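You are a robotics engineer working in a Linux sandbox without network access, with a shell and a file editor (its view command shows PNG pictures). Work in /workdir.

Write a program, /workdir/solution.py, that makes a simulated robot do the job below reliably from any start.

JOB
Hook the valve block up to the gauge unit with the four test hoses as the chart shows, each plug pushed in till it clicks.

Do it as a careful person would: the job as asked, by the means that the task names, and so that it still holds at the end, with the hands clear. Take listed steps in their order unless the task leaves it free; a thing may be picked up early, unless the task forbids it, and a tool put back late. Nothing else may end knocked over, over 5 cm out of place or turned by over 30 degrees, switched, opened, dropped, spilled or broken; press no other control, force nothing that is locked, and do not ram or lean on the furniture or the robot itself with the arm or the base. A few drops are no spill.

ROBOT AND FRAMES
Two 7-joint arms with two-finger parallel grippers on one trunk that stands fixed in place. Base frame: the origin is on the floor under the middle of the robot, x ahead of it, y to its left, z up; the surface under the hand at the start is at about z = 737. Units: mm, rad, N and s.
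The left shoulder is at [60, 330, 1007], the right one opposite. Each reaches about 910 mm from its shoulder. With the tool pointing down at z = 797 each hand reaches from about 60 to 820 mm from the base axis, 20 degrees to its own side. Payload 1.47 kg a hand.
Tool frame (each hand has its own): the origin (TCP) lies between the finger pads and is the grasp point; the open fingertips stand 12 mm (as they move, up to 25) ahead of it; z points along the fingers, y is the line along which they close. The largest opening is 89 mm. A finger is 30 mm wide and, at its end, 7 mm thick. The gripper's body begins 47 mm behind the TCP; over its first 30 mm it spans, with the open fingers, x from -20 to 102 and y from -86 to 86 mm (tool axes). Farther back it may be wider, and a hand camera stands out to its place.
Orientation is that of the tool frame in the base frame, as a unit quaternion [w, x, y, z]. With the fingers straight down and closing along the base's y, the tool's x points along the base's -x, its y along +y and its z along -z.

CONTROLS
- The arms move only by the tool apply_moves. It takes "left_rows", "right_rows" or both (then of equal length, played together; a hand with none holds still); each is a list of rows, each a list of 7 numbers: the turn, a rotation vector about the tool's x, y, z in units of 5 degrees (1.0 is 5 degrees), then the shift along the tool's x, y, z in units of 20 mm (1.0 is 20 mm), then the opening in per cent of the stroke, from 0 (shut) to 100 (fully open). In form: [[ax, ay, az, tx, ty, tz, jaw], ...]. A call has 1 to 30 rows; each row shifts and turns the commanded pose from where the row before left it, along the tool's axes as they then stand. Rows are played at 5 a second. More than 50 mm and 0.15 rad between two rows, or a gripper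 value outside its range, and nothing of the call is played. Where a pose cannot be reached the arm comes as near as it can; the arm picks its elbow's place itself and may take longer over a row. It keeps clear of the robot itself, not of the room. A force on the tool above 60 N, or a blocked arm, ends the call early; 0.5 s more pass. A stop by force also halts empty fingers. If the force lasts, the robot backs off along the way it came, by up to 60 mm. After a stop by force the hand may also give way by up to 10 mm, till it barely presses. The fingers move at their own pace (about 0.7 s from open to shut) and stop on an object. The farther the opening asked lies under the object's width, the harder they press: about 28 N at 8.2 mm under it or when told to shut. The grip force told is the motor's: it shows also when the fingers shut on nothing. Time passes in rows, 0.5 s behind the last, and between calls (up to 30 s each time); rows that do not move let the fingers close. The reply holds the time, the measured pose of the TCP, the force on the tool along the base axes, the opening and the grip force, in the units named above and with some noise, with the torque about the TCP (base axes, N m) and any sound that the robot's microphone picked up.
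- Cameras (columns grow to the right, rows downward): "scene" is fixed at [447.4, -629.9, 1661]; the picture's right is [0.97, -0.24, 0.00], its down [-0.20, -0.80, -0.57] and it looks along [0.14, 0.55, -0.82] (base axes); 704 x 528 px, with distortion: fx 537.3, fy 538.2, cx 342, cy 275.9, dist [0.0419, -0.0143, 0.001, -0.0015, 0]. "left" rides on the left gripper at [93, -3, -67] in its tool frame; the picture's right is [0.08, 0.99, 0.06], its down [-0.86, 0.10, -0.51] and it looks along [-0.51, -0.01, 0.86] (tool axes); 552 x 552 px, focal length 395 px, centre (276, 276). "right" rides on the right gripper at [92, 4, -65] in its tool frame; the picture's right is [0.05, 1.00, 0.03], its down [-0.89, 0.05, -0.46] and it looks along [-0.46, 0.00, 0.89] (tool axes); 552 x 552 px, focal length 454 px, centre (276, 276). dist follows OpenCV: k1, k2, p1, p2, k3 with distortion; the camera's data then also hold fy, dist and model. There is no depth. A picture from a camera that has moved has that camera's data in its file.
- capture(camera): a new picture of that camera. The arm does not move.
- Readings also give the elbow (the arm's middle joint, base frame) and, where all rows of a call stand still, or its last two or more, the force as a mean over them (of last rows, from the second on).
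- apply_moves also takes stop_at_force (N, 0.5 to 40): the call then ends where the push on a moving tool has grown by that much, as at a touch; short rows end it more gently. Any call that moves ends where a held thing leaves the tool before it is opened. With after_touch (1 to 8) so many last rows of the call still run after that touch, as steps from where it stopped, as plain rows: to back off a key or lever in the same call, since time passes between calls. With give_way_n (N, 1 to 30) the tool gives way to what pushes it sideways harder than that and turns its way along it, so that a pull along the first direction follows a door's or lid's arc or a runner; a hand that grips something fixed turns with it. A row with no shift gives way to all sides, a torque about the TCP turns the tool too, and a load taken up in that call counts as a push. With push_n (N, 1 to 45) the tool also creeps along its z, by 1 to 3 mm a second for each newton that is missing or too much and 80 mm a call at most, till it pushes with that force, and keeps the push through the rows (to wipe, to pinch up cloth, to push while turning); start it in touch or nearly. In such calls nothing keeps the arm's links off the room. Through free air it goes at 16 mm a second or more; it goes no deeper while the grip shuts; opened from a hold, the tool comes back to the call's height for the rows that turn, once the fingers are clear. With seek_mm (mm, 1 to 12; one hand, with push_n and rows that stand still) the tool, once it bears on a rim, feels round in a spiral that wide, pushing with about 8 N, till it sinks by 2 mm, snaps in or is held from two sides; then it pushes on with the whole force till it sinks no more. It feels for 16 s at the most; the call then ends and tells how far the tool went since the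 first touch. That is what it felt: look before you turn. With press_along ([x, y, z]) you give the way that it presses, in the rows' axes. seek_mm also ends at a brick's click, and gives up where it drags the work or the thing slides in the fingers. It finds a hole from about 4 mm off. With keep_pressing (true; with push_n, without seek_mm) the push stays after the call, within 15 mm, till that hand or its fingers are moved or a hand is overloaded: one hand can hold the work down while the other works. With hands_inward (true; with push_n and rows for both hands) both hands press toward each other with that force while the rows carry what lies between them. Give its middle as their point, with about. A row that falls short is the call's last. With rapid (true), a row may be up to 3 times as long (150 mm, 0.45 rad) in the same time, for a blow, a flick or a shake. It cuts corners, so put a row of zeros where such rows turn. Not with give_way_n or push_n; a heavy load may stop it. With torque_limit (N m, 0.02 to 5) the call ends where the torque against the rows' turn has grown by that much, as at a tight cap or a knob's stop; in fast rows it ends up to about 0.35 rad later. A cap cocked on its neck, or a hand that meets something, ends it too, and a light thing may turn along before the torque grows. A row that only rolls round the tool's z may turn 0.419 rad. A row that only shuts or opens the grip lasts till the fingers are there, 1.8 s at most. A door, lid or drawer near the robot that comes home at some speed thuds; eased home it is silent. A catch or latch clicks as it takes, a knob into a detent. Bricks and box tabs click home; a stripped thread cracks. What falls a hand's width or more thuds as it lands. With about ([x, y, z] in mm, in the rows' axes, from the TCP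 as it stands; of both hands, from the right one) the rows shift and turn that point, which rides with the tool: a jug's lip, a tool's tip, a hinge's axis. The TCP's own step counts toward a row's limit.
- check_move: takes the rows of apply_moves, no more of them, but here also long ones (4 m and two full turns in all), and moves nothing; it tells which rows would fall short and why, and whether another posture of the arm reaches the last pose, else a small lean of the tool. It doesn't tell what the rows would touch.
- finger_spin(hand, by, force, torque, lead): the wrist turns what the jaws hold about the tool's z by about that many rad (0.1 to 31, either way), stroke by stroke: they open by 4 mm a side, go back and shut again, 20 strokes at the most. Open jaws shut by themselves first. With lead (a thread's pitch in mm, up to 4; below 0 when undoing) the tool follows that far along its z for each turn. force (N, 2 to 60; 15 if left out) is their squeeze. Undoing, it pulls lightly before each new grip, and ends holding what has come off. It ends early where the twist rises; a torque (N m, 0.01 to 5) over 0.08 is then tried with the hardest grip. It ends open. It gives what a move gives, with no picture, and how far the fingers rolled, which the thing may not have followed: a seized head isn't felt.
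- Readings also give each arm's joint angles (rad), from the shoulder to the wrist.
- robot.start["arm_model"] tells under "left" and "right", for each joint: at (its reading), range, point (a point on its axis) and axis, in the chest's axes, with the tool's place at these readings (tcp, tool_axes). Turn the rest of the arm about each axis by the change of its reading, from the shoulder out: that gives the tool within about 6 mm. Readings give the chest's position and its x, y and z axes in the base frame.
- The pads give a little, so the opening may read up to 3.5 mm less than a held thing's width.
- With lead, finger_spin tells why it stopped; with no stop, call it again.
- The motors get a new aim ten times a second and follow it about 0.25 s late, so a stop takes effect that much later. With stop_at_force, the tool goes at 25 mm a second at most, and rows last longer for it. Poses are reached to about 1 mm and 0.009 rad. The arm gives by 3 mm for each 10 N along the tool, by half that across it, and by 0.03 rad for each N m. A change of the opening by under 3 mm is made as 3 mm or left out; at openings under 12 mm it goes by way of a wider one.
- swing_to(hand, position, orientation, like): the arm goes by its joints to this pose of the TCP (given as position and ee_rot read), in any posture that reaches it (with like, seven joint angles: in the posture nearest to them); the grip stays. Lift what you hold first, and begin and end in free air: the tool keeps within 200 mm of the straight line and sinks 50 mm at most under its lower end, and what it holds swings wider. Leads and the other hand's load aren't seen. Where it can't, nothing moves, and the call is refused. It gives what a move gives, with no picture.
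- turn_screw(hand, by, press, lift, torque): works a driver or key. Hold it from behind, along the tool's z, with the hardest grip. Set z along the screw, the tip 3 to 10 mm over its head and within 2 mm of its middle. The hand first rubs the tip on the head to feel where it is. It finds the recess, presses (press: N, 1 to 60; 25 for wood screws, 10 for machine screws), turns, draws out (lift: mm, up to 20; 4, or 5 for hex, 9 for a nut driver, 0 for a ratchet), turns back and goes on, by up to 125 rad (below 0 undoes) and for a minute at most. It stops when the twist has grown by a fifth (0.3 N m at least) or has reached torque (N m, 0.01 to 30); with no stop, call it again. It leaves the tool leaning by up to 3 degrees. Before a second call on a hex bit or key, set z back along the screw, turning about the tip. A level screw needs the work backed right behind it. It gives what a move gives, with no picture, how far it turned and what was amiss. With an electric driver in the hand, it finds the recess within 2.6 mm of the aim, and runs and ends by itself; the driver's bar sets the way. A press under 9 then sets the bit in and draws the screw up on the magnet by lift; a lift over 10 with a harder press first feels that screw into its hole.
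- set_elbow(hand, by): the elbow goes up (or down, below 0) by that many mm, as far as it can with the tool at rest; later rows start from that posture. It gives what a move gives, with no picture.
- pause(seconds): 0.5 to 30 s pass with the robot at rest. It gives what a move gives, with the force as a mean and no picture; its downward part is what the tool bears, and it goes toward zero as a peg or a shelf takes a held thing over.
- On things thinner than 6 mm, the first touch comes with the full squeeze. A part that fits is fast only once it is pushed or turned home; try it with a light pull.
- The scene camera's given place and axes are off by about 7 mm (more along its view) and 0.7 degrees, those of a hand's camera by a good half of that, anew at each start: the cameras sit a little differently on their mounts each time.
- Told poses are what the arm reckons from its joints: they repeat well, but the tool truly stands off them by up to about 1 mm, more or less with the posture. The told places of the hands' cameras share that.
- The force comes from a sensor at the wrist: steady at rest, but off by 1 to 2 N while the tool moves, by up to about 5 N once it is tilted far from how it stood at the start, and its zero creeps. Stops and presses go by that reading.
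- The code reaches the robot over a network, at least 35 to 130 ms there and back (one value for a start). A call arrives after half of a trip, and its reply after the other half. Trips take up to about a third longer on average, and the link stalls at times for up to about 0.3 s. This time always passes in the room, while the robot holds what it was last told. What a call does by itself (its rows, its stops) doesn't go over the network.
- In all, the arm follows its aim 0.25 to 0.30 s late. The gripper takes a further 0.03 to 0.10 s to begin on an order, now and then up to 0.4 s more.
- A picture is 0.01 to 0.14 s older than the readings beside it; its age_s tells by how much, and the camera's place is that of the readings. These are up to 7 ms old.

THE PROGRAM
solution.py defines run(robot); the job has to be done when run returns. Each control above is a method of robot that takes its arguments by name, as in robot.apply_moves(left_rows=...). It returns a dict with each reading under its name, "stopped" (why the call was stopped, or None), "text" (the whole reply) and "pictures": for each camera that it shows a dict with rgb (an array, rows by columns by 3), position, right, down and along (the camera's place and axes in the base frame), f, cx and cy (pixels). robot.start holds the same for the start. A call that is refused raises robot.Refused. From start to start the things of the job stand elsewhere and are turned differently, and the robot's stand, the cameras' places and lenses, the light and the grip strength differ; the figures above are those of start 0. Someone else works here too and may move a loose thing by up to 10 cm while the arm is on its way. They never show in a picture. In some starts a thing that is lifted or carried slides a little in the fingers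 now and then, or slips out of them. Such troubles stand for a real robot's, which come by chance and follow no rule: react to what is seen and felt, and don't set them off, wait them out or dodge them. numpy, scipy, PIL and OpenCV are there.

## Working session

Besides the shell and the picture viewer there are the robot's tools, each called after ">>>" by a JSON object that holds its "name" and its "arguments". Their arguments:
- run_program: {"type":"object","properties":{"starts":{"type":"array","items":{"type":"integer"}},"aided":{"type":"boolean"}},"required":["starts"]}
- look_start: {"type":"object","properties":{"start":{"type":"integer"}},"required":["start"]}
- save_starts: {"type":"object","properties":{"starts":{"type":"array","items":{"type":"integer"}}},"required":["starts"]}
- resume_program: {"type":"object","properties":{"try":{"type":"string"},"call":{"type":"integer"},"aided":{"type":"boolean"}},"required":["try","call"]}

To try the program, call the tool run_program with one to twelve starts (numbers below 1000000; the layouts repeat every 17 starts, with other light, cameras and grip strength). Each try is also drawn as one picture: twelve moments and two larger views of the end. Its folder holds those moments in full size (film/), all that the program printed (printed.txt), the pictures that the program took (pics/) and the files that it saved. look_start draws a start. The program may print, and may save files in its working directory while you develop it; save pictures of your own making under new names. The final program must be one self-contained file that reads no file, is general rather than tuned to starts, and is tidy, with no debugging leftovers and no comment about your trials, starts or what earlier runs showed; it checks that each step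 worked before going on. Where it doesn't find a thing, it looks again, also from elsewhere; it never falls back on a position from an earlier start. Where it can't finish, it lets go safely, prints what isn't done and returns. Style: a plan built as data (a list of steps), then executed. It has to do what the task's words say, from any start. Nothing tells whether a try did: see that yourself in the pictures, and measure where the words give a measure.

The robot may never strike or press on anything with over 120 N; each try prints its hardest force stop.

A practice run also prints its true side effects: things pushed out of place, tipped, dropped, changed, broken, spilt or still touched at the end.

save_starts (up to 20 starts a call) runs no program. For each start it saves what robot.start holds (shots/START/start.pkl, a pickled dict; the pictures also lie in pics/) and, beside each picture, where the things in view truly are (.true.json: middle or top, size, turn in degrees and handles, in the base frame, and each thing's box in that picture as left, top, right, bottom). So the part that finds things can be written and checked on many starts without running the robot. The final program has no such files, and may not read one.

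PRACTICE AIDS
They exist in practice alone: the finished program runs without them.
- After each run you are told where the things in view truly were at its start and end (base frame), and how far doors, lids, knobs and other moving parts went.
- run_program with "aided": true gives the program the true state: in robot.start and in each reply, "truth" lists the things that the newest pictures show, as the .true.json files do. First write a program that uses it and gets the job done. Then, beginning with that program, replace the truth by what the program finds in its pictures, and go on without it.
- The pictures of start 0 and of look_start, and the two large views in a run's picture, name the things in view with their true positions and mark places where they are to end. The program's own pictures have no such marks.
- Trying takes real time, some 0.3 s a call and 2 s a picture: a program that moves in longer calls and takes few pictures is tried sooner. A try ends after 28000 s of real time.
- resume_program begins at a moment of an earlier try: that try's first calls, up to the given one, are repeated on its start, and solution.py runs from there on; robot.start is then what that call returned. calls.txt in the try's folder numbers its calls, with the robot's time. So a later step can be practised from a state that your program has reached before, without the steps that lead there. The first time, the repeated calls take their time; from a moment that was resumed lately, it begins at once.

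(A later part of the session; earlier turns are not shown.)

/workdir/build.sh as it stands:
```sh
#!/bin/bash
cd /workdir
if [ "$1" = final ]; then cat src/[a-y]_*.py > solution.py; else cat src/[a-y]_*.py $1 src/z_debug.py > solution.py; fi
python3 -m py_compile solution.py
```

```bash
cd /workdir && ./build.sh final && wc -l solution.py && python3 -c "import solution"
```

```text
1881 solution.py
```

>>> {"name": "run_program", "arguments": {"starts": [170,171,172,173,174,175,176,177,178]}}

```text
start 170: the program ran to its end; ended at 877 s after 506 calls; force stops 2, the hardest at 105 N; side effects: none; picture: runs/037_start170/film.png
truly, at the start (base frame, mm): red gauge hose middle [629.0, -187.0, 740.0]; red hose plug middle [575.0, 59.0, 744.0], turned 133.0 degrees; red hose plug middle [656.0, -448.0, 744.0], turned 117.0 degrees; green gauge hose middle [449.0, -133.0, 741.0]; green hose plug middle [502.0, 133.0, 744.0], turned 71.0 degrees; green hose plug middle [447.0, -404.0, 744.0], turned 75.0 degrees; white gauge hose middle [681.0, -119.0, 740.0]; white hose plug middle [624.0, 146.0, 744.0], turned 121.0 degrees; white hose plug middle [698.0, -391.0, 744.0], turned 74.0 degrees; blue gauge hose middle [441.0, -49.0, 740.0]; blue hose plug middle [379.0, 210.0, 744.0], turned 84.0 degrees; blue hose plug middle [524.0, -302.0, 744.0], turned 130.0 degrees
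truly, at the end (base frame, mm): red gauge hose middle [588.0, -65.0, 755.0]; red hose plug middle [685.0, 128.0, 781.0], turned -51.0 degrees; red hose plug middle [709.0, -204.0, 781.0], turned 110.0 degrees; green gauge hose middle [630.0, -139.0, 770.0]; green hose plug middle [689.0, 77.0, 781.0], turned -45.0 degrees; green hose plug middle [736.0, -275.0, 782.0], turned -60.0 degrees; white gauge hose middle [589.0, -71.0, 754.0]; white hose plug middle [693.0, 27.0, 781.0], turned 33.0 degrees; white hose plug middle [681.0, -133.0, 781.0], turned -77.0 degrees; blue gauge hose middle [647.0, -166.0, 773.0]; blue hose plug middle [697.0, -24.0, 782.0], turned 95.0 degrees; blue hose plug middle [764.0, -346.0, 781.0], turned 111.0 degrees
connect('green', 'gauge unit', 2): the way is out of the right hand's reach
All eight plugs have clicked into the ports that the chart shows.

start 171: the program ran to its end; ended at 692 s after 406 calls; force stops 0; side effects: none; picture: runs/037_start171/film.png
truly, at the start (base frame, mm): red gauge hose middle [586.0, -240.0, 749.0]; red hose plug middle [554.0, 34.0, 753.0], turned 96.0 degrees; red hose plug middle [608.0, -516.0, 753.0], turned 95.0 degrees; green gauge hose middle [425.0, -181.0, 748.0]; green hose plug middle [414.0, 83.0, 753.0], turned 78.0 degrees; green hose plug middle [368.0, -446.0, 753.0], turned 83.0 degrees; white gauge hose middle [616.0, -105.0, 748.0]; white hose plug middle [579.0, 152.0, 753.0], turned 167.0 degrees; white hose plug middle [641.0, -374.0, 753.0], turned 107.0 degrees; blue gauge hose middle [589.0, -209.0, 750.0]; blue hose plug middle [607.0, 33.0, 753.0], turned -72.0 degrees; blue hose plug middle [510.0, -459.0, 753.0], turned 48.0 degrees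; gauge unit middle [717.0, -285.0, 820.0], turned -93.0 degrees
truly, at the end (base frame, mm): red gauge hose middle [551.0, -100.0, 762.0]; red hose plug middle [683.0, 68.0, 789.0], turned -84.0 degrees; red hose plug middle [661.0, -244.0, 789.0], turned -164.0 degrees; green gauge hose middle [547.0, -148.0, 764.0]; green hose plug middle [681.0, 17.0, 789.0], turned 44.0 degrees; green hose plug middle [656.0, -319.0, 789.0], turned 168.0 degrees; white gauge hose middle [588.0, -77.0, 765.0]; white hose plug middle [679.0, -33.0, 790.0], turned -94.0 degrees; white hose plug middle [665.0, -168.0, 789.0], turned 87.0 degrees; blue gauge hose middle [550.0, -224.0, 768.0]; blue hose plug middle [676.0, -83.0, 790.0], turned -93.0 degrees; blue hose plug middle [653.0, -394.0, 790.0], turned -10.0 degrees
truly, parts that move: bag sealer time dial turns from 0 (shut) to 120 (open) degrees: -0 at the start, -0 to -0 on the way, -0 at the end; bag sealer arm turns from -24 (shut) to 0 (open) degrees: -24 at the start, -24 to -24 on the way, -24 at the end
All eight plugs have clicked into the ports that the chart shows.

start 172: the program ran to its end; ended at 606 s after 364 calls; force stops 0; side effects: none; picture: runs/037_start172/film.png
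truly, at the start (base frame, mm): red gauge hose middle [579.0, -57.0, 749.0]; red hose plug middle [557.0, 210.0, 752.0], turned 85.0 degrees; red hose plug middle [562.0, -320.0, 752.0], turned 113.0 degrees; green gauge hose middle [459.0, -17.0, 750.0]; green hose plug middle [425.0, 244.0, 752.0], turned 126.0 degrees; green hose plug middle [513.0, -279.0, 753.0], turned 43.0 degrees; white gauge hose middle [617.0, -10.0, 749.0]; white hose plug middle [671.0, 218.0, 753.0], turned 157.0 degrees; white hose plug middle [655.0, -271.0, 752.0], turned 84.0 degrees; blue gauge hose middle [480.0, 16.0, 750.0]; blue hose plug middle [545.0, 276.0, 752.0], turned 64.0 degrees; blue hose plug middle [420.0, -243.0, 752.0], turned 54.0 degrees
truly, at the end (base frame, mm): red gauge hose middle [580.0, 22.0, 759.0]; red hose plug middle [679.0, 209.0, 786.0], turned -15.0 degrees; red hose plug middle [703.0, -116.0, 786.0], turned 130.0 degrees; green gauge hose middle [588.0, -24.0, 766.0]; green hose plug middle [683.0, 163.0, 786.0], turned -81.0 degrees; green hose plug middle [719.0, -182.0, 786.0], turned 133.0 degrees; white gauge hose middle [560.0, 25.0, 759.0]; white hose plug middle [685.0, 118.0, 786.0], turned -45.0 degrees; white hose plug middle [688.0, -48.0, 786.0], turned -125.0 degrees; blue gauge hose middle [598.0, -89.0, 764.0]; blue hose plug middle [688.0, 72.0, 786.0], turned 9.0 degrees; blue hose plug middle [734.0, -249.0, 786.0], turned 45.0 degrees
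truly, parts that move: bag sealer time dial turns from 0 (shut) to 120 (open) degrees: 120 at the start, 120 to 120 on the way, 120 at the end
All eight plugs have clicked into the ports that the chart shows.

start 173: the program ran to its end; ended at 590 s after 363 calls; force stops 0; side effects: none; picture: runs/037_start173/film.png
truly, at the start (base frame, mm): red gauge hose middle [511.0, 12.0, 738.0]; red hose plug middle [520.0, 289.0, 743.0], turned 87.0 degrees; red hose plug middle [497.0, -264.0, 743.0], turned 86.0 degrees; green gauge hose middle [502.0, -139.0, 740.0]; green hose plug middle [456.0, 131.0, 743.0], turned 117.0 degrees; green hose plug middle [549.0, -412.0, 743.0], turned 102.0 degrees; white gauge hose middle [641.0, -127.0, 740.0]; white hose plug middle [600.0, 146.0, 743.0], turned 101.0 degrees; white hose plug middle [672.0, -401.0, 743.0], turned 96.0 degrees; blue gauge hose middle [632.0, -38.0, 740.0]; blue hose plug middle [637.0, 233.0, 743.0], turned 101.0 degrees; blue hose plug middle [589.0, -308.0, 743.0], turned 74.0 degrees
truly, at the end (base frame, mm): red gauge hose middle [574.0, -28.0, 758.0]; red hose plug middle [660.0, 178.0, 779.0], turned 48.0 degrees; red hose plug middle [684.0, -183.0, 779.0], turned -170.0 degrees; green gauge hose middle [580.0, -76.0, 755.0]; green hose plug middle [662.0, 128.0, 779.0], turned 26.0 degrees; green hose plug middle [699.0, -256.0, 779.0], turned 0.0 degrees; white gauge hose middle [584.0, -79.0, 755.0]; white hose plug middle [663.0, 78.0, 779.0], turned 38.0 degrees; white hose plug middle [669.0, -110.0, 779.0], turned -130.0 degrees; blue gauge hose middle [601.0, -139.0, 757.0]; blue hose plug middle [666.0, 28.0, 779.0], turned -87.0 degrees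; blue hose plug middle [714.0, -330.0, 779.0], turned -79.0 degrees
truly, parts that move: bag sealer time dial turns from 0 (shut) to 120 (open) degrees: 0 at the start, 0 to 0 on the way, 0 at the end; bag sealer arm turns from -24 (shut) to 0 (open) degrees: -24 at the start, -24 to -24 on the way, -24 at the end
All eight plugs have clicked into the ports that the chart shows.

start 174: the program ran to its end; ended at 554 s after 349 calls; force stops 0; side effects: none; picture: runs/037_start174/film.png
truly, at the start (base frame, mm): red gauge hose middle [608.0, -45.0, 737.0]; red hose plug middle [544.0, 195.0, 741.0], turned 99.0 degrees; red hose plug middle [588.0, -304.0, 741.0], turned 97.0 degrees; green gauge hose middle [508.0, -137.0, 737.0]; green hose plug middle [529.0, 99.0, 741.0], turned 125.0 degrees; green hose plug middle [508.0, -394.0, 741.0], turned 94.0 degrees; white gauge hose middle [632.0, 21.0, 737.0]; white hose plug middle [642.0, 262.0, 741.0], turned 32.0 degrees; white hose plug middle [669.0, -245.0, 741.0], turned 105.0 degrees; blue gauge hose middle [521.0, 12.0, 738.0]; blue hose plug middle [508.0, 283.0, 741.0], turned 102.0 degrees; blue hose plug middle [562.0, -258.0, 741.0], turned 99.0 degrees
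truly, at the end (base frame, mm): red gauge hose middle [621.0, -16.0, 747.0]; red hose plug middle [710.0, 176.0, 777.0], turned 47.0 degrees; red hose plug middle [718.0, -133.0, 777.0], turned -141.0 degrees; green gauge hose middle [608.0, -62.0, 751.0]; green hose plug middle [710.0, 126.0, 777.0], turned -62.0 degrees; green hose plug middle [729.0, -207.0, 777.0], turned 39.0 degrees; white gauge hose middle [620.0, -3.0, 753.0]; white hose plug middle [711.0, 77.0, 777.0], turned 84.0 degrees; white hose plug middle [707.0, -59.0, 777.0], turned 174.0 degrees; blue gauge hose middle [615.0, -112.0, 754.0]; blue hose plug middle [711.0, 27.0, 777.0], turned 142.0 degrees; blue hose plug middle [740.0, -280.0, 777.0], turned 98.0 degrees
truly, parts that move: bag sealer time dial turns from 0 (shut) to 120 (open) degrees: -0 at the start, -0 to -0 on the way, -0 at the end
All eight plugs have clicked into the ports that the chart shows.

start 175: the program ran to its end; ended at 592 s after 362 calls; force stops 0; side effects: none; picture: runs/037_start175/film.png
truly, at the start (base frame, mm): red gauge hose middle [657.0, -88.0, 741.0]; red hose plug middle [574.0, 172.0, 743.0], turned 11.0 degrees; red hose plug middle [677.0, -354.0, 743.0], turned 168.0 degrees; green gauge hose middle [431.0, 48.0, 739.0]; green hose plug middle [429.0, 295.0, 743.0], turned 120.0 degrees; green hose plug middle [388.0, -207.0, 743.0], turned 91.0 degrees; white gauge hose middle [671.0, 46.0, 739.0]; white hose plug middle [698.0, 320.0, 743.0], turned 84.0 degrees; white hose plug middle [634.0, -227.0, 743.0], turned 85.0 degrees; blue gauge hose middle [529.0, -71.0, 740.0]; blue hose plug middle [638.0, 144.0, 743.0], turned -91.0 degrees; blue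 hose plug middle [517.0, -324.0, 743.0], turned 90.0 degrees; gauge unit middle [747.0, -171.0, 809.0], turned -83.0 degrees
truly, at the end (base frame, mm): red gauge hose middle [595.0, 15.0, 754.0]; red hose plug middle [701.0, 216.0, 779.0], turned -87.0 degrees; red hose plug middle [687.0, -141.0, 779.0], turned -82.0 degrees; green gauge hose middle [595.0, -30.0, 759.0]; green hose plug middle [704.0, 167.0, 779.0], turned -8.0 degrees; green hose plug middle [695.0, -215.0, 779.0], turned 60.0 degrees; white gauge hose middle [597.0, 26.0, 753.0]; white hose plug middle [705.0, 118.0, 779.0], turned 138.0 degrees; white hose plug middle [677.0, -68.0, 779.0], turned -82.0 degrees; blue gauge hose middle [594.0, -105.0, 753.0]; blue hose plug middle [706.0, 68.0, 779.0], turned 37.0 degrees; blue hose plug middle [705.0, -287.0, 779.0], turned -131.0 degrees; gauge unit middle [747.0, -171.0, 809.0], turned -83.0 degrees
truly, parts that move: bag sealer arm turns from -24 (shut) to 0 (open) degrees: -24 at the start, -24 to -24 on the way, -24 at the end
All eight plugs have clicked into the ports that the chart shows.

start 176: the program ran to its end; ended at 586 s after 349 calls; force stops 0; side effects: none; picture: runs/037_start176/film.png
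truly, at the start (base frame, mm): red gauge hose middle [629.0, 4.0, 746.0]; red hose plug middle [654.0, 276.0, 750.0], turned 84.0 degrees; red hose plug middle [598.0, -268.0, 750.0], turned 82.0 degrees; green gauge hose middle [405.0, 65.0, 746.0]; green hose plug middle [422.0, 327.0, 750.0], turned 111.0 degrees; green hose plug middle [369.0, -203.0, 750.0], turned 96.0 degrees; white gauge hose middle [602.0, 65.0, 747.0]; white hose plug middle [558.0, 329.0, 750.0], turned 115.0 degrees; white hose plug middle [661.0, -194.0, 750.0], turned -64.0 degrees; blue gauge hose middle [536.0, 15.0, 746.0]; blue hose plug middle [529.0, 275.0, 750.0], turned 93.0 degrees; blue hose plug middle [487.0, -233.0, 750.0], turned 135.0 degrees
truly, at the end (base frame, mm): red gauge hose middle [633.0, 49.0, 765.0]; red hose plug middle [677.0, 241.0, 782.0], turned -87.0 degrees; red hose plug middle [719.0, -47.0, 782.0], turned 99.0 degrees; green gauge hose middle [618.0, 76.0, 766.0]; green hose plug middle [679.0, 195.0, 782.0], turned 46.0 degrees; green hose plug middle [721.0, -115.0, 783.0], turned -87.0 degrees; white gauge hose middle [611.0, 77.0, 758.0]; white hose plug middle [682.0, 151.0, 783.0], turned -92.0 degrees; white hose plug middle [714.0, 20.0, 782.0], turned 123.0 degrees; blue gauge hose middle [622.0, -10.0, 758.0]; blue hose plug middle [683.0, 106.0, 783.0], turned -107.0 degrees; blue hose plug middle [725.0, -182.0, 782.0], turned 92.0 degrees
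All eight plugs have clicked into the ports that the chart shows.

start 177: the program ran to its end; ended at 1725 s after 791 calls; force stops 1, the hardest at 60 N; side effects: none; picture: runs/037_start177/film.png
truly, at the start (base frame, mm): red gauge hose middle [529.0, 68.0, 735.0]; red hose plug middle [523.0, 333.0, 740.0], turned 90.0 degrees; red hose plug middle [632.0, -169.0, 740.0], turned 96.0 degrees; green gauge hose middle [362.0, 35.0, 735.0]; green hose plug middle [329.0, 308.0, 740.0], turned 80.0 degrees; green hose plug middle [425.0, -232.0, 740.0], turned 117.0 degrees; white gauge hose middle [638.0, -59.0, 735.0]; white hose plug middle [622.0, 202.0, 740.0], turned 58.0 degrees; white hose plug middle [679.0, -318.0, 740.0], turned 136.0 degrees; blue gauge hose middle [516.0, -61.0, 735.0]; blue hose plug middle [441.0, 206.0, 740.0], turned 106.0 degrees; blue hose plug middle [596.0, -326.0, 740.0], turned 106.0 degrees; gauge unit middle [736.0, -146.0, 808.0], turned -82.0 degrees
truly, at the end (base frame, mm): red gauge hose middle [575.0, 67.0, 757.0]; red hose plug middle [674.0, 239.0, 776.0], turned 93.0 degrees; red hose plug middle [648.0, -93.0, 777.0], turned -94.0 degrees; green gauge hose middle [556.0, -5.0, 751.0]; green hose plug middle [678.0, 189.0, 776.0], turned 93.0 degrees; green hose plug middle [641.0, -168.0, 776.0], turned 85.0 degrees; white gauge hose middle [603.0, -74.0, 742.0]; white hose plug middle [681.0, 138.0, 776.0], turned -54.0 degrees; white hose plug middle [664.0, -331.0, 740.0], turned 136.0 degrees; blue gauge hose middle [546.0, -72.0, 750.0]; blue hose plug middle [686.0, 88.0, 776.0], turned 82.0 degrees; blue hose plug middle [633.0, -244.0, 776.0], turned -67.0 degrees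; gauge unit middle [702.0, -136.0, 808.0], turned -96.0 degrees
truly, parts that move: bag sealer arm turns from -24 (shut) to 0 (open) degrees: -24 at the start, -24 to -24 on the way, -24 at the end
connect('red', 'gauge unit', 1): the left hand fell short of its aim (stopped in row 17 (left hand): the force on the tool passed its limit at 60 N (the readings are from after the stop) (hand on the other arm); the commanded pose is now the measured one)
connect('red', 'gauge unit', 1): the gauge unit has moved
connect('red', 'gauge unit', 1): the fingers did not close on it
connect('white', 'gauge unit', 0): the hose holds the plug back
connect('white', 'gauge unit', 0): the hose holds the plug back
connect('white', 'gauge unit', 0): the hose holds the plug back
connect('red', 'gauge unit', 1): the fingers did not close on it
connect('white', 'gauge unit', 0): the hose holds the plug back
connect('white', 'gauge unit', 0): the hose holds the plug back
connect('white', 'gauge unit', 0): the hose holds the plug back
connect('white', 'gauge unit', 0): the hose holds the plug back
connect('white', 'gauge unit', 0): the hose holds the plug back
connect('white', 'gauge unit', 0): the hose holds the plug back
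Not done: the white hose is not plugged into the gauge unit.

start 178: the program ran to its end; ended at 814 s after 468 calls; force stops 0; side effects: none; picture: runs/037_start178/film.png
truly, at the start (base frame, mm): red gauge hose middle [608.0, -103.0, 740.0]; red hose plug middle [692.0, 150.0, 744.0], turned 71.0 degrees; red hose plug middle [550.0, -324.0, 744.0], turned -162.0 degrees; green gauge hose middle [407.0, 68.0, 740.0]; green hose plug middle [388.0, 305.0, 744.0], turned 118.0 degrees; green hose plug middle [418.0, -188.0, 744.0], turned 105.0 degrees; white gauge hose middle [598.0, 30.0, 741.0]; white hose plug middle [568.0, 304.0, 744.0], turned 95.0 degrees; white hose plug middle [632.0, -245.0, 744.0], turned -96.0 degrees; blue gauge hose middle [565.0, -62.0, 741.0]; blue hose plug middle [541.0, 206.0, 744.0], turned 108.0 degrees; blue hose plug middle [474.0, -299.0, 744.0], turned -150.0 degrees; gauge unit middle [747.0, -197.0, 810.0], turned -91.0 degrees
truly, at the end (base frame, mm): red gauge hose middle [619.0, 1.0, 760.0]; red hose plug middle [708.0, 195.0, 780.0], turned 11.0 degrees; red hose plug middle [692.0, -160.0, 780.0], turned -90.0 degrees; green gauge hose middle [595.0, -46.0, 757.0]; green hose plug middle [705.0, 146.0, 780.0], turned 41.0 degrees; green hose plug middle [691.0, -233.0, 780.0], turned -35.0 degrees; white gauge hose middle [595.0, -9.0, 754.0]; white hose plug middle [701.0, 97.0, 780.0], turned 51.0 degrees; white hose plug middle [693.0, -86.0, 779.0], turned 176.0 degrees; blue gauge hose middle [607.0, -96.0, 754.0]; blue hose plug middle [697.0, 48.0, 779.0], turned -94.0 degrees; blue hose plug middle [690.0, -307.0, 779.0], turned 88.0 degrees; gauge unit middle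 [747.0, -197.0, 810.0], turned -91.0 degrees
connect('blue', 'gauge unit', 3): the hose holds the plug back
connect('red', 'gauge unit', 1): it slipped out of the fingers
All eight plugs have clicked into the ports that the chart shows.
```

```bash
cd /workdir
cp -r src bak/src_037; ls runs/037_start170 runs/037_start177; wc -l src/*.py; head -5 runs/037_start170/calls.txt; grep -n -i "stop" runs/037_start170/calls.txt | head
```

```text
runs/037_start170:
calls.txt
film
film.png
pics
printed.txt
solution.py

runs/037_start177:
calls.txt
film
film.png
pics
printed.txt
solution.py
  138 src/a_geometry.py
  187 src/b_ports.py
   85 src/c_chart.py
  129 src/d_shapes.py
  225 src/e_plugs.py
  158 src/f_arm.py
  113 src/g_grips.py
  267 src/h_workplace.py
  502 src/i_job.py
   77 src/j_plan.py
   77 src/z_debug.py
 1958 total
1 0.9 s apply_moves
2 3.9 s apply_moves
3 5.8 s apply_moves
4 6.0 s capture
5 8.4 s apply_moves
```

```bash
cd /workdir && cat src/f_arm.py src/g_grips.py
```

```text
# ---------------------------------------------------------------- arms

OUT_OF_REACH = "out of reach"


class Arm:
    """One arm with its hand camera. `pose` is the pose that it was last told to take."""

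    def __init__(self, robot, name):
        self.robot, self.name, self.side = robot, name, SIDE_OF[name]
        self.reading = robot.start
        self.pose = self.home = self.measured()
        self.opening = STROKE
        self.mount = np.zeros(6)
        self.other, self.rest_posture = None, None
        self.held_width, self.clicked = 0.0, False
        view = View(robot.start["pictures"][name])
        self.eye = (view.origin - self.pose.place) @ self.pose.axes
        self.gaze = view.axes[:, 2] @ self.pose.axes
        shoulder = np.array(robot.start["arm_model"][name]["point"][0])
        self.shoulder = robot.start["chest position"] + shoulder @ np.array(robot.start["chest axes"])

    def read(self, what):
        return np.array(self.reading[f"{self.name}_{what}"], float)

    def pull(self):
        """The level part of the force on the tool."""
        return self.read("force") * [1, 1, 0]

    def wrist_yaw(self, yaw):
        """The same direction, counted the way round that this wrist can turn."""
        return self.side * ((self.side * yaw + 55.0) % 360.0 - 55.0)

    def measured(self):
        axes = Rotation.from_quat(np.roll(self.read("ee_rot"), -1)).as_matrix()
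        yaw, roll, pitch = Rotation.from_matrix(axes @ tool_axes(0)).as_euler("ZXY", degrees=True)
        return Pose(self.read("position"), self.wrist_yaw(yaw), -pitch, roll)

    def rows(self, path, step, turn=8.0):
        poses = [self.pose] + poses_along([self.pose, *path], step, turn)
        return [[*map(float, Rotation.from_matrix(a.axes.T @ b.axes).as_rotvec(degrees=True) / 5),
                 *map(float, (b.place - a.place) @ a.axes / 20), float(100 * self.opening / STROKE)]
                for a, b in zip(poses, poses[1:])]

    def play(self, rows, **options):
        """Plays rows and returns why they were stopped, or None. After a stop both arms go on from where they stand."""
        for first in range(0, len(rows), 30):
            self.reading = self.robot.apply_moves(**{f"{self.name}_rows": rows[first:first + 30]}, **options)
            self.other.reading = self.reading
            self.clicked |= any(sound in str(self.reading.get("heard")) for sound in ("snap", "click"))
            if self.reading["stopped"] or OUT_OF_REACH in self.reading["text"]:
                self.pose, self.other.pose = self.measured(), self.other.measured()
                return self.reading["stopped"] or OUT_OF_REACH
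        return None

    def move(self, *path, step=40.0, **options):
        rows = self.rows(path, step)
        self.pose = path[-1]
        return self.play(rows, **options)

    def go(self, *path, step=40.0):
        """Moves through free air and comes to rest."""
        goal = path[-1]
        stopped = self.move(*path, goal, step=step)
        if stopped and self.opening > 0 and np.linalg.norm(self.read("force")) < 8 and "left the tool" in stopped:
            stopped = self.move(*path, goal, step=step)
        load = np.linalg.norm(self.read("force"))
        if not stopped and load < 2.5 and 3 < np.linalg.norm(self.read("position") - goal.place) < 20:
            self.pose = self.measured()
            self.move(goal, goal)
        now = self.measured()
        if np.linalg.norm(now.place - goal.place) > 6 + min(load, 8) or angle_between(now.axes, goal.axes) > 3:
            self.pose = now
            raise StepFailed(f"the {self.name} hand fell short of its aim ({stopped})")

    def shift(self, by, step=2.0, **options):
        return self.move(self.pose.moved(by), step=step, **options)

    def tow(self, path, force):
        """Moves what is held until the pull on it has grown by `force`; returns whether it got to the path's end.

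        After a tug that has let go again it goes on.
        """
        way, zero = poses_along([self.pose, *path], 19.0, 7.5), self.read("force")
        for _ in range(3):
            stopped = self.move(*way, step=20.0, stop_at_force=force)
            self.check_hold()
            if stopped == OUT_OF_REACH:
                raise StepFailed(f"the way is out of the {self.name} hand's reach")
            if not stopped or np.linalg.norm(self.read("force") - zero) > 2.0:
                break
            way = way_from(self.pose, way)
        return not stopped

    def settle_at(self, before, pose):
        """Comes up to a pose in a straight line and takes out the joints' play across that line."""
        self.go(before, pose, step=15.0)
        way, miss = unit(pose.place - before.place), pose.place - self.read("position")
        miss -= (miss @ way) * way
        if np.linalg.norm(miss) > 0.5:
            self.shift(0.8 * miss)

    def grip(self, opening):
        self.opening = opening
        self.move(self.pose, self.pose, self.pose)
        return float(self.read("width"))

    def check_hold(self):
        if self.read("width") < 0.5 * self.held_width:
            raise StepFailed("it slipped out of the fingers")

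    def set_elbow(self, height):
        self.reading = self.robot.set_elbow(hand=self.name, by=float(height - self.read("elbow")[2]))
        if self.reading["stopped"]:
            self.pose = self.measured()

    def slack(self, pose):
        """How much farther the arm could stretch at a pose."""
        tool = pose.axes[:, 2]
        span = pose.place - 247.0 * tool - self.shoulder
        return 648.0 - np.hypot(span @ tool, np.linalg.norm(np.cross(span, tool)) - 76.0)

    def twist(self, pose):
        """How far the hand is turned outward from the arm's line; well below zero the elbow has to swing down."""
        return self.side * (pose.yaw - yaw_of(pose.place - self.shoulder))

    def can_follow(self, *path):
        rows = self.rows(path, 120.0, 30.0)[:30]
        return "would fall short:" not in self.robot.check_move(**{f"{self.name}_rows": rows})["text"]

    def viewpoint(self, target, distance, yaw, pitch, roll=0.0):
        """The pose from which the camera looks at a target; yaw and roll count toward this arm's side."""
        pose = Pose(target, self.side * yaw, pitch, self.side * roll)
        pose = pose.moved(-pose.axes @ (self.eye + distance * self.gaze))
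        while self.slack(pose) < 25:
            pose = pose.moved(10 * unit((self.shoulder - pose.place) * [1, 1, 0]))
        return pose

    def look(self):
        """A picture, with the mask of the hand's own fingers as `fingers`."""
        view = View(self.robot.capture(camera=self.name)["pictures"][self.name], self.mount)
        now = self.measured()
        view.fingers = cover(view, now.place + hand_parts(float(self.read("width")))[:-2] @ now.axes.T, 6)
        return view

    def rest(self, pose):
        """Goes to its resting pose, in the posture that it first had there."""
        self.move(pose)
        posture = self.read("joint angles")
        if self.rest_posture is None:
            self.rest_posture = posture
        if np.abs(posture - self.rest_posture).max() > 0.5 or np.linalg.norm(self.read("position") - pose.place) > 6:
            orientation = np.roll(Rotation.from_matrix(pose.axes).as_quat(), 1)
            self.reading = self.robot.swing_to(hand=self.name, position=pose.place.tolist(),
                                               orientation=orientation.tolist(), like=self.rest_posture.tolist())
            self.pose = self.measured()


# ---------------------------------------------------------------- grips

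PLUG_PITCH = 9.0
PLAIN_GRIP = 80.0


@dataclass
class Grip:
    """A way to take a plug, or its hose at `behind` mm from it. Only a `direct` grip serves to push the plug in.

    `hoist` holds the poses that then draw up an end which hangs over the bench's edge.
    """
    pose: Pose
    opening: float
    point: np.ndarray
    behind: float
    direct: bool
    cost: float
    hoist: tuple = ()

    @property
    def on_hose(self):
        return self.behind > SLEEVE

    def above(self, height):
        return lifted(self.pose, height)


def lifted(pose, height):
    """A pose drawn up and, if the hand is rolled, a little toward the side that it leans to."""
    return pose.moved(height * unit(UP - tool_axes(pose.yaw, 0, pose.roll)[:, 2]))


def held_by(plug, pose):
    """A plug's pose in the tool's axes."""
    return replace(plug, middle=(plug.middle - pose.place) @ pose.axes, axis=plug.axis @ pose.axes)


def carried(held, pose):
    """A held plug's pose in the base frame."""
    return replace(held, middle=pose.place + pose.axes @ held.middle, axis=pose.axes @ held.axis)


def pinch_pose(point, height, yaw, pitch, roll, opening, overlap=None):
    """The pose with the fingers on either side of a point and their lowest corner `height` below it."""
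    corner = np.array([15.0 if pitch >= 0 else -15.0, 0.0, fingertip(opening)])
    depth = (height - (opening / 2 + 7) * abs(np.sin(np.radians(roll)))) / np.cos(np.radians(roll))
    if overlap is None:
        overlap = np.sign(corner[0]) * min(15.0, 0.5 * depth / max(np.tan(np.radians(abs(pitch))), 0.01))
    place = point - overlap * heading(yaw) + depth * tool_axes(yaw, 0, roll)[:, 2]
    return Pose(place - tool_axes(yaw, pitch, roll) @ corner, yaw, pitch, roll)


def plug_grips(arm, plug, bench, scale):
    """Grips on a plug: the direct ones, and others that only serve to lay it somewhere better."""
    radius, yaw = PLUG_RADIUS * scale, yaw_of(plug.axis)
    height = np.clip(plug.middle[2] - bench, radius, radius + 4)
    for spare, tightness in ((13.0, 0.0), (6.5, 8.0)):
        opening = 2 * radius + spare
        if -35 < arm.side * arm.wrist_yaw(yaw) < 215:
            pose = pinch_pose(plug.middle, height, arm.wrist_yaw(yaw), PLUG_PITCH, 0, opening, 31 - SLEEVE / 2 * scale)
            yield Grip(pose, opening, plug.middle, 0.0, True, tightness)
    for behind, flip, skew, pitch, roll in itertools.product(
            (0.0, 8.0, -16.0), (0, 180), (0, -20, 20, -35, 35, -48, 48), (0, 14, -14, 28), (0, -7, 7, -13, 13)):
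        point = plug.middle - behind * scale * plug.axis
        opening = 2 * radius + 8 + 26 * abs(np.sin(np.radians(skew)))
        if (opening / 2 + 7) * abs(np.sin(np.radians(roll))) < radius - 2.0:
            pose = pinch_pose(point, height, arm.wrist_yaw(yaw + flip + skew), pitch, roll, opening)
            cost = 45 + 0.6 * abs(behind) + 0.02 * flip + 0.8 * abs(skew) + 0.3 * abs(pitch) + 0.15 * roll ** 2
            yield Grip(pose, opening, point, behind, False, cost)


def hose_grips(arm, hose, bench, scale):
    """Grips along a hose that was traced from its plug on, to pull the plug into the open."""
    for number in range(2, min(len(hose) - 2, 70), 3):
        point = np.append(hose[number, :2], bench + HOSE_RADIUS * scale)
        yaw, behind = yaw_of(hose[number - 2] - hose[number + 2]), TAIL * scale + 5.0 * number
        for flip, (skew, pitch) in itertools.product((0, 180), ((0, 0), (0, 14), (25, 22), (-25, 22), (42, 32), (-42, 32))):
            opening = 18.0 + 0.15 * abs(skew)
            pose = pinch_pose(point, HOSE_RADIUS * scale, arm.wrist_yaw(yaw + flip + skew), pitch, 0, opening)
            yield Grip(pose, opening, point, behind, False, 80 + 0.25 * behind + 0.02 * flip + 0.6 * pitch + 0.4 * abs(skew))


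def hoisting(grip, brink):
    """The grip with a way to draw its hose up from just beyond the brink, where the plug can't hook under the bench."""
    out = grip.pose.moved((brink.middle + 25 * brink.axis - grip.point) * [1, 1, 0])
    top = out.moved(min(grip.behind + 85, 380) * UP)
    return replace(grip, hoist=(out.moved(50 * UP), top, top.moved(-80 * brink.axis)))


def crowding(grip, bench_map, clutter):
    """The area of other hoses that lies under or between the fingers."""
    tips = grip.pose.place + grip.pose.axes[:, 2] * fingertip(grip.opening)
    patch = plane_grid(tips, heading(grip.pose.yaw), heading(grip.pose.yaw + 90), 16, grip.opening / 2 + 8, 2.0)
    return 4.0 * bench_map.at(clutter, patch).sum()


def dragged(end, start, goal, length):
    """Where the end of a hose comes to lie when a point `length` from it is pulled from start to goal."""
    for point in np.linspace(start, goal, 16):
        gap = np.linalg.norm(end - point)
        if gap > length:
            end = point + (end - point) * length / gap
    return end


def burial(panel, port, point):
    """How likely the hose from a port is to come to lie over a point on the bench (0 to 1)."""
    offset = point - panel.port(port)
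    depth = max(-offset @ panel.inward, 0.0)
    return float(np.exp(-0.5 * (offset @ panel.rightward / (28 + 0.2 * depth)) ** 2 - (depth / 220) ** 2))
```

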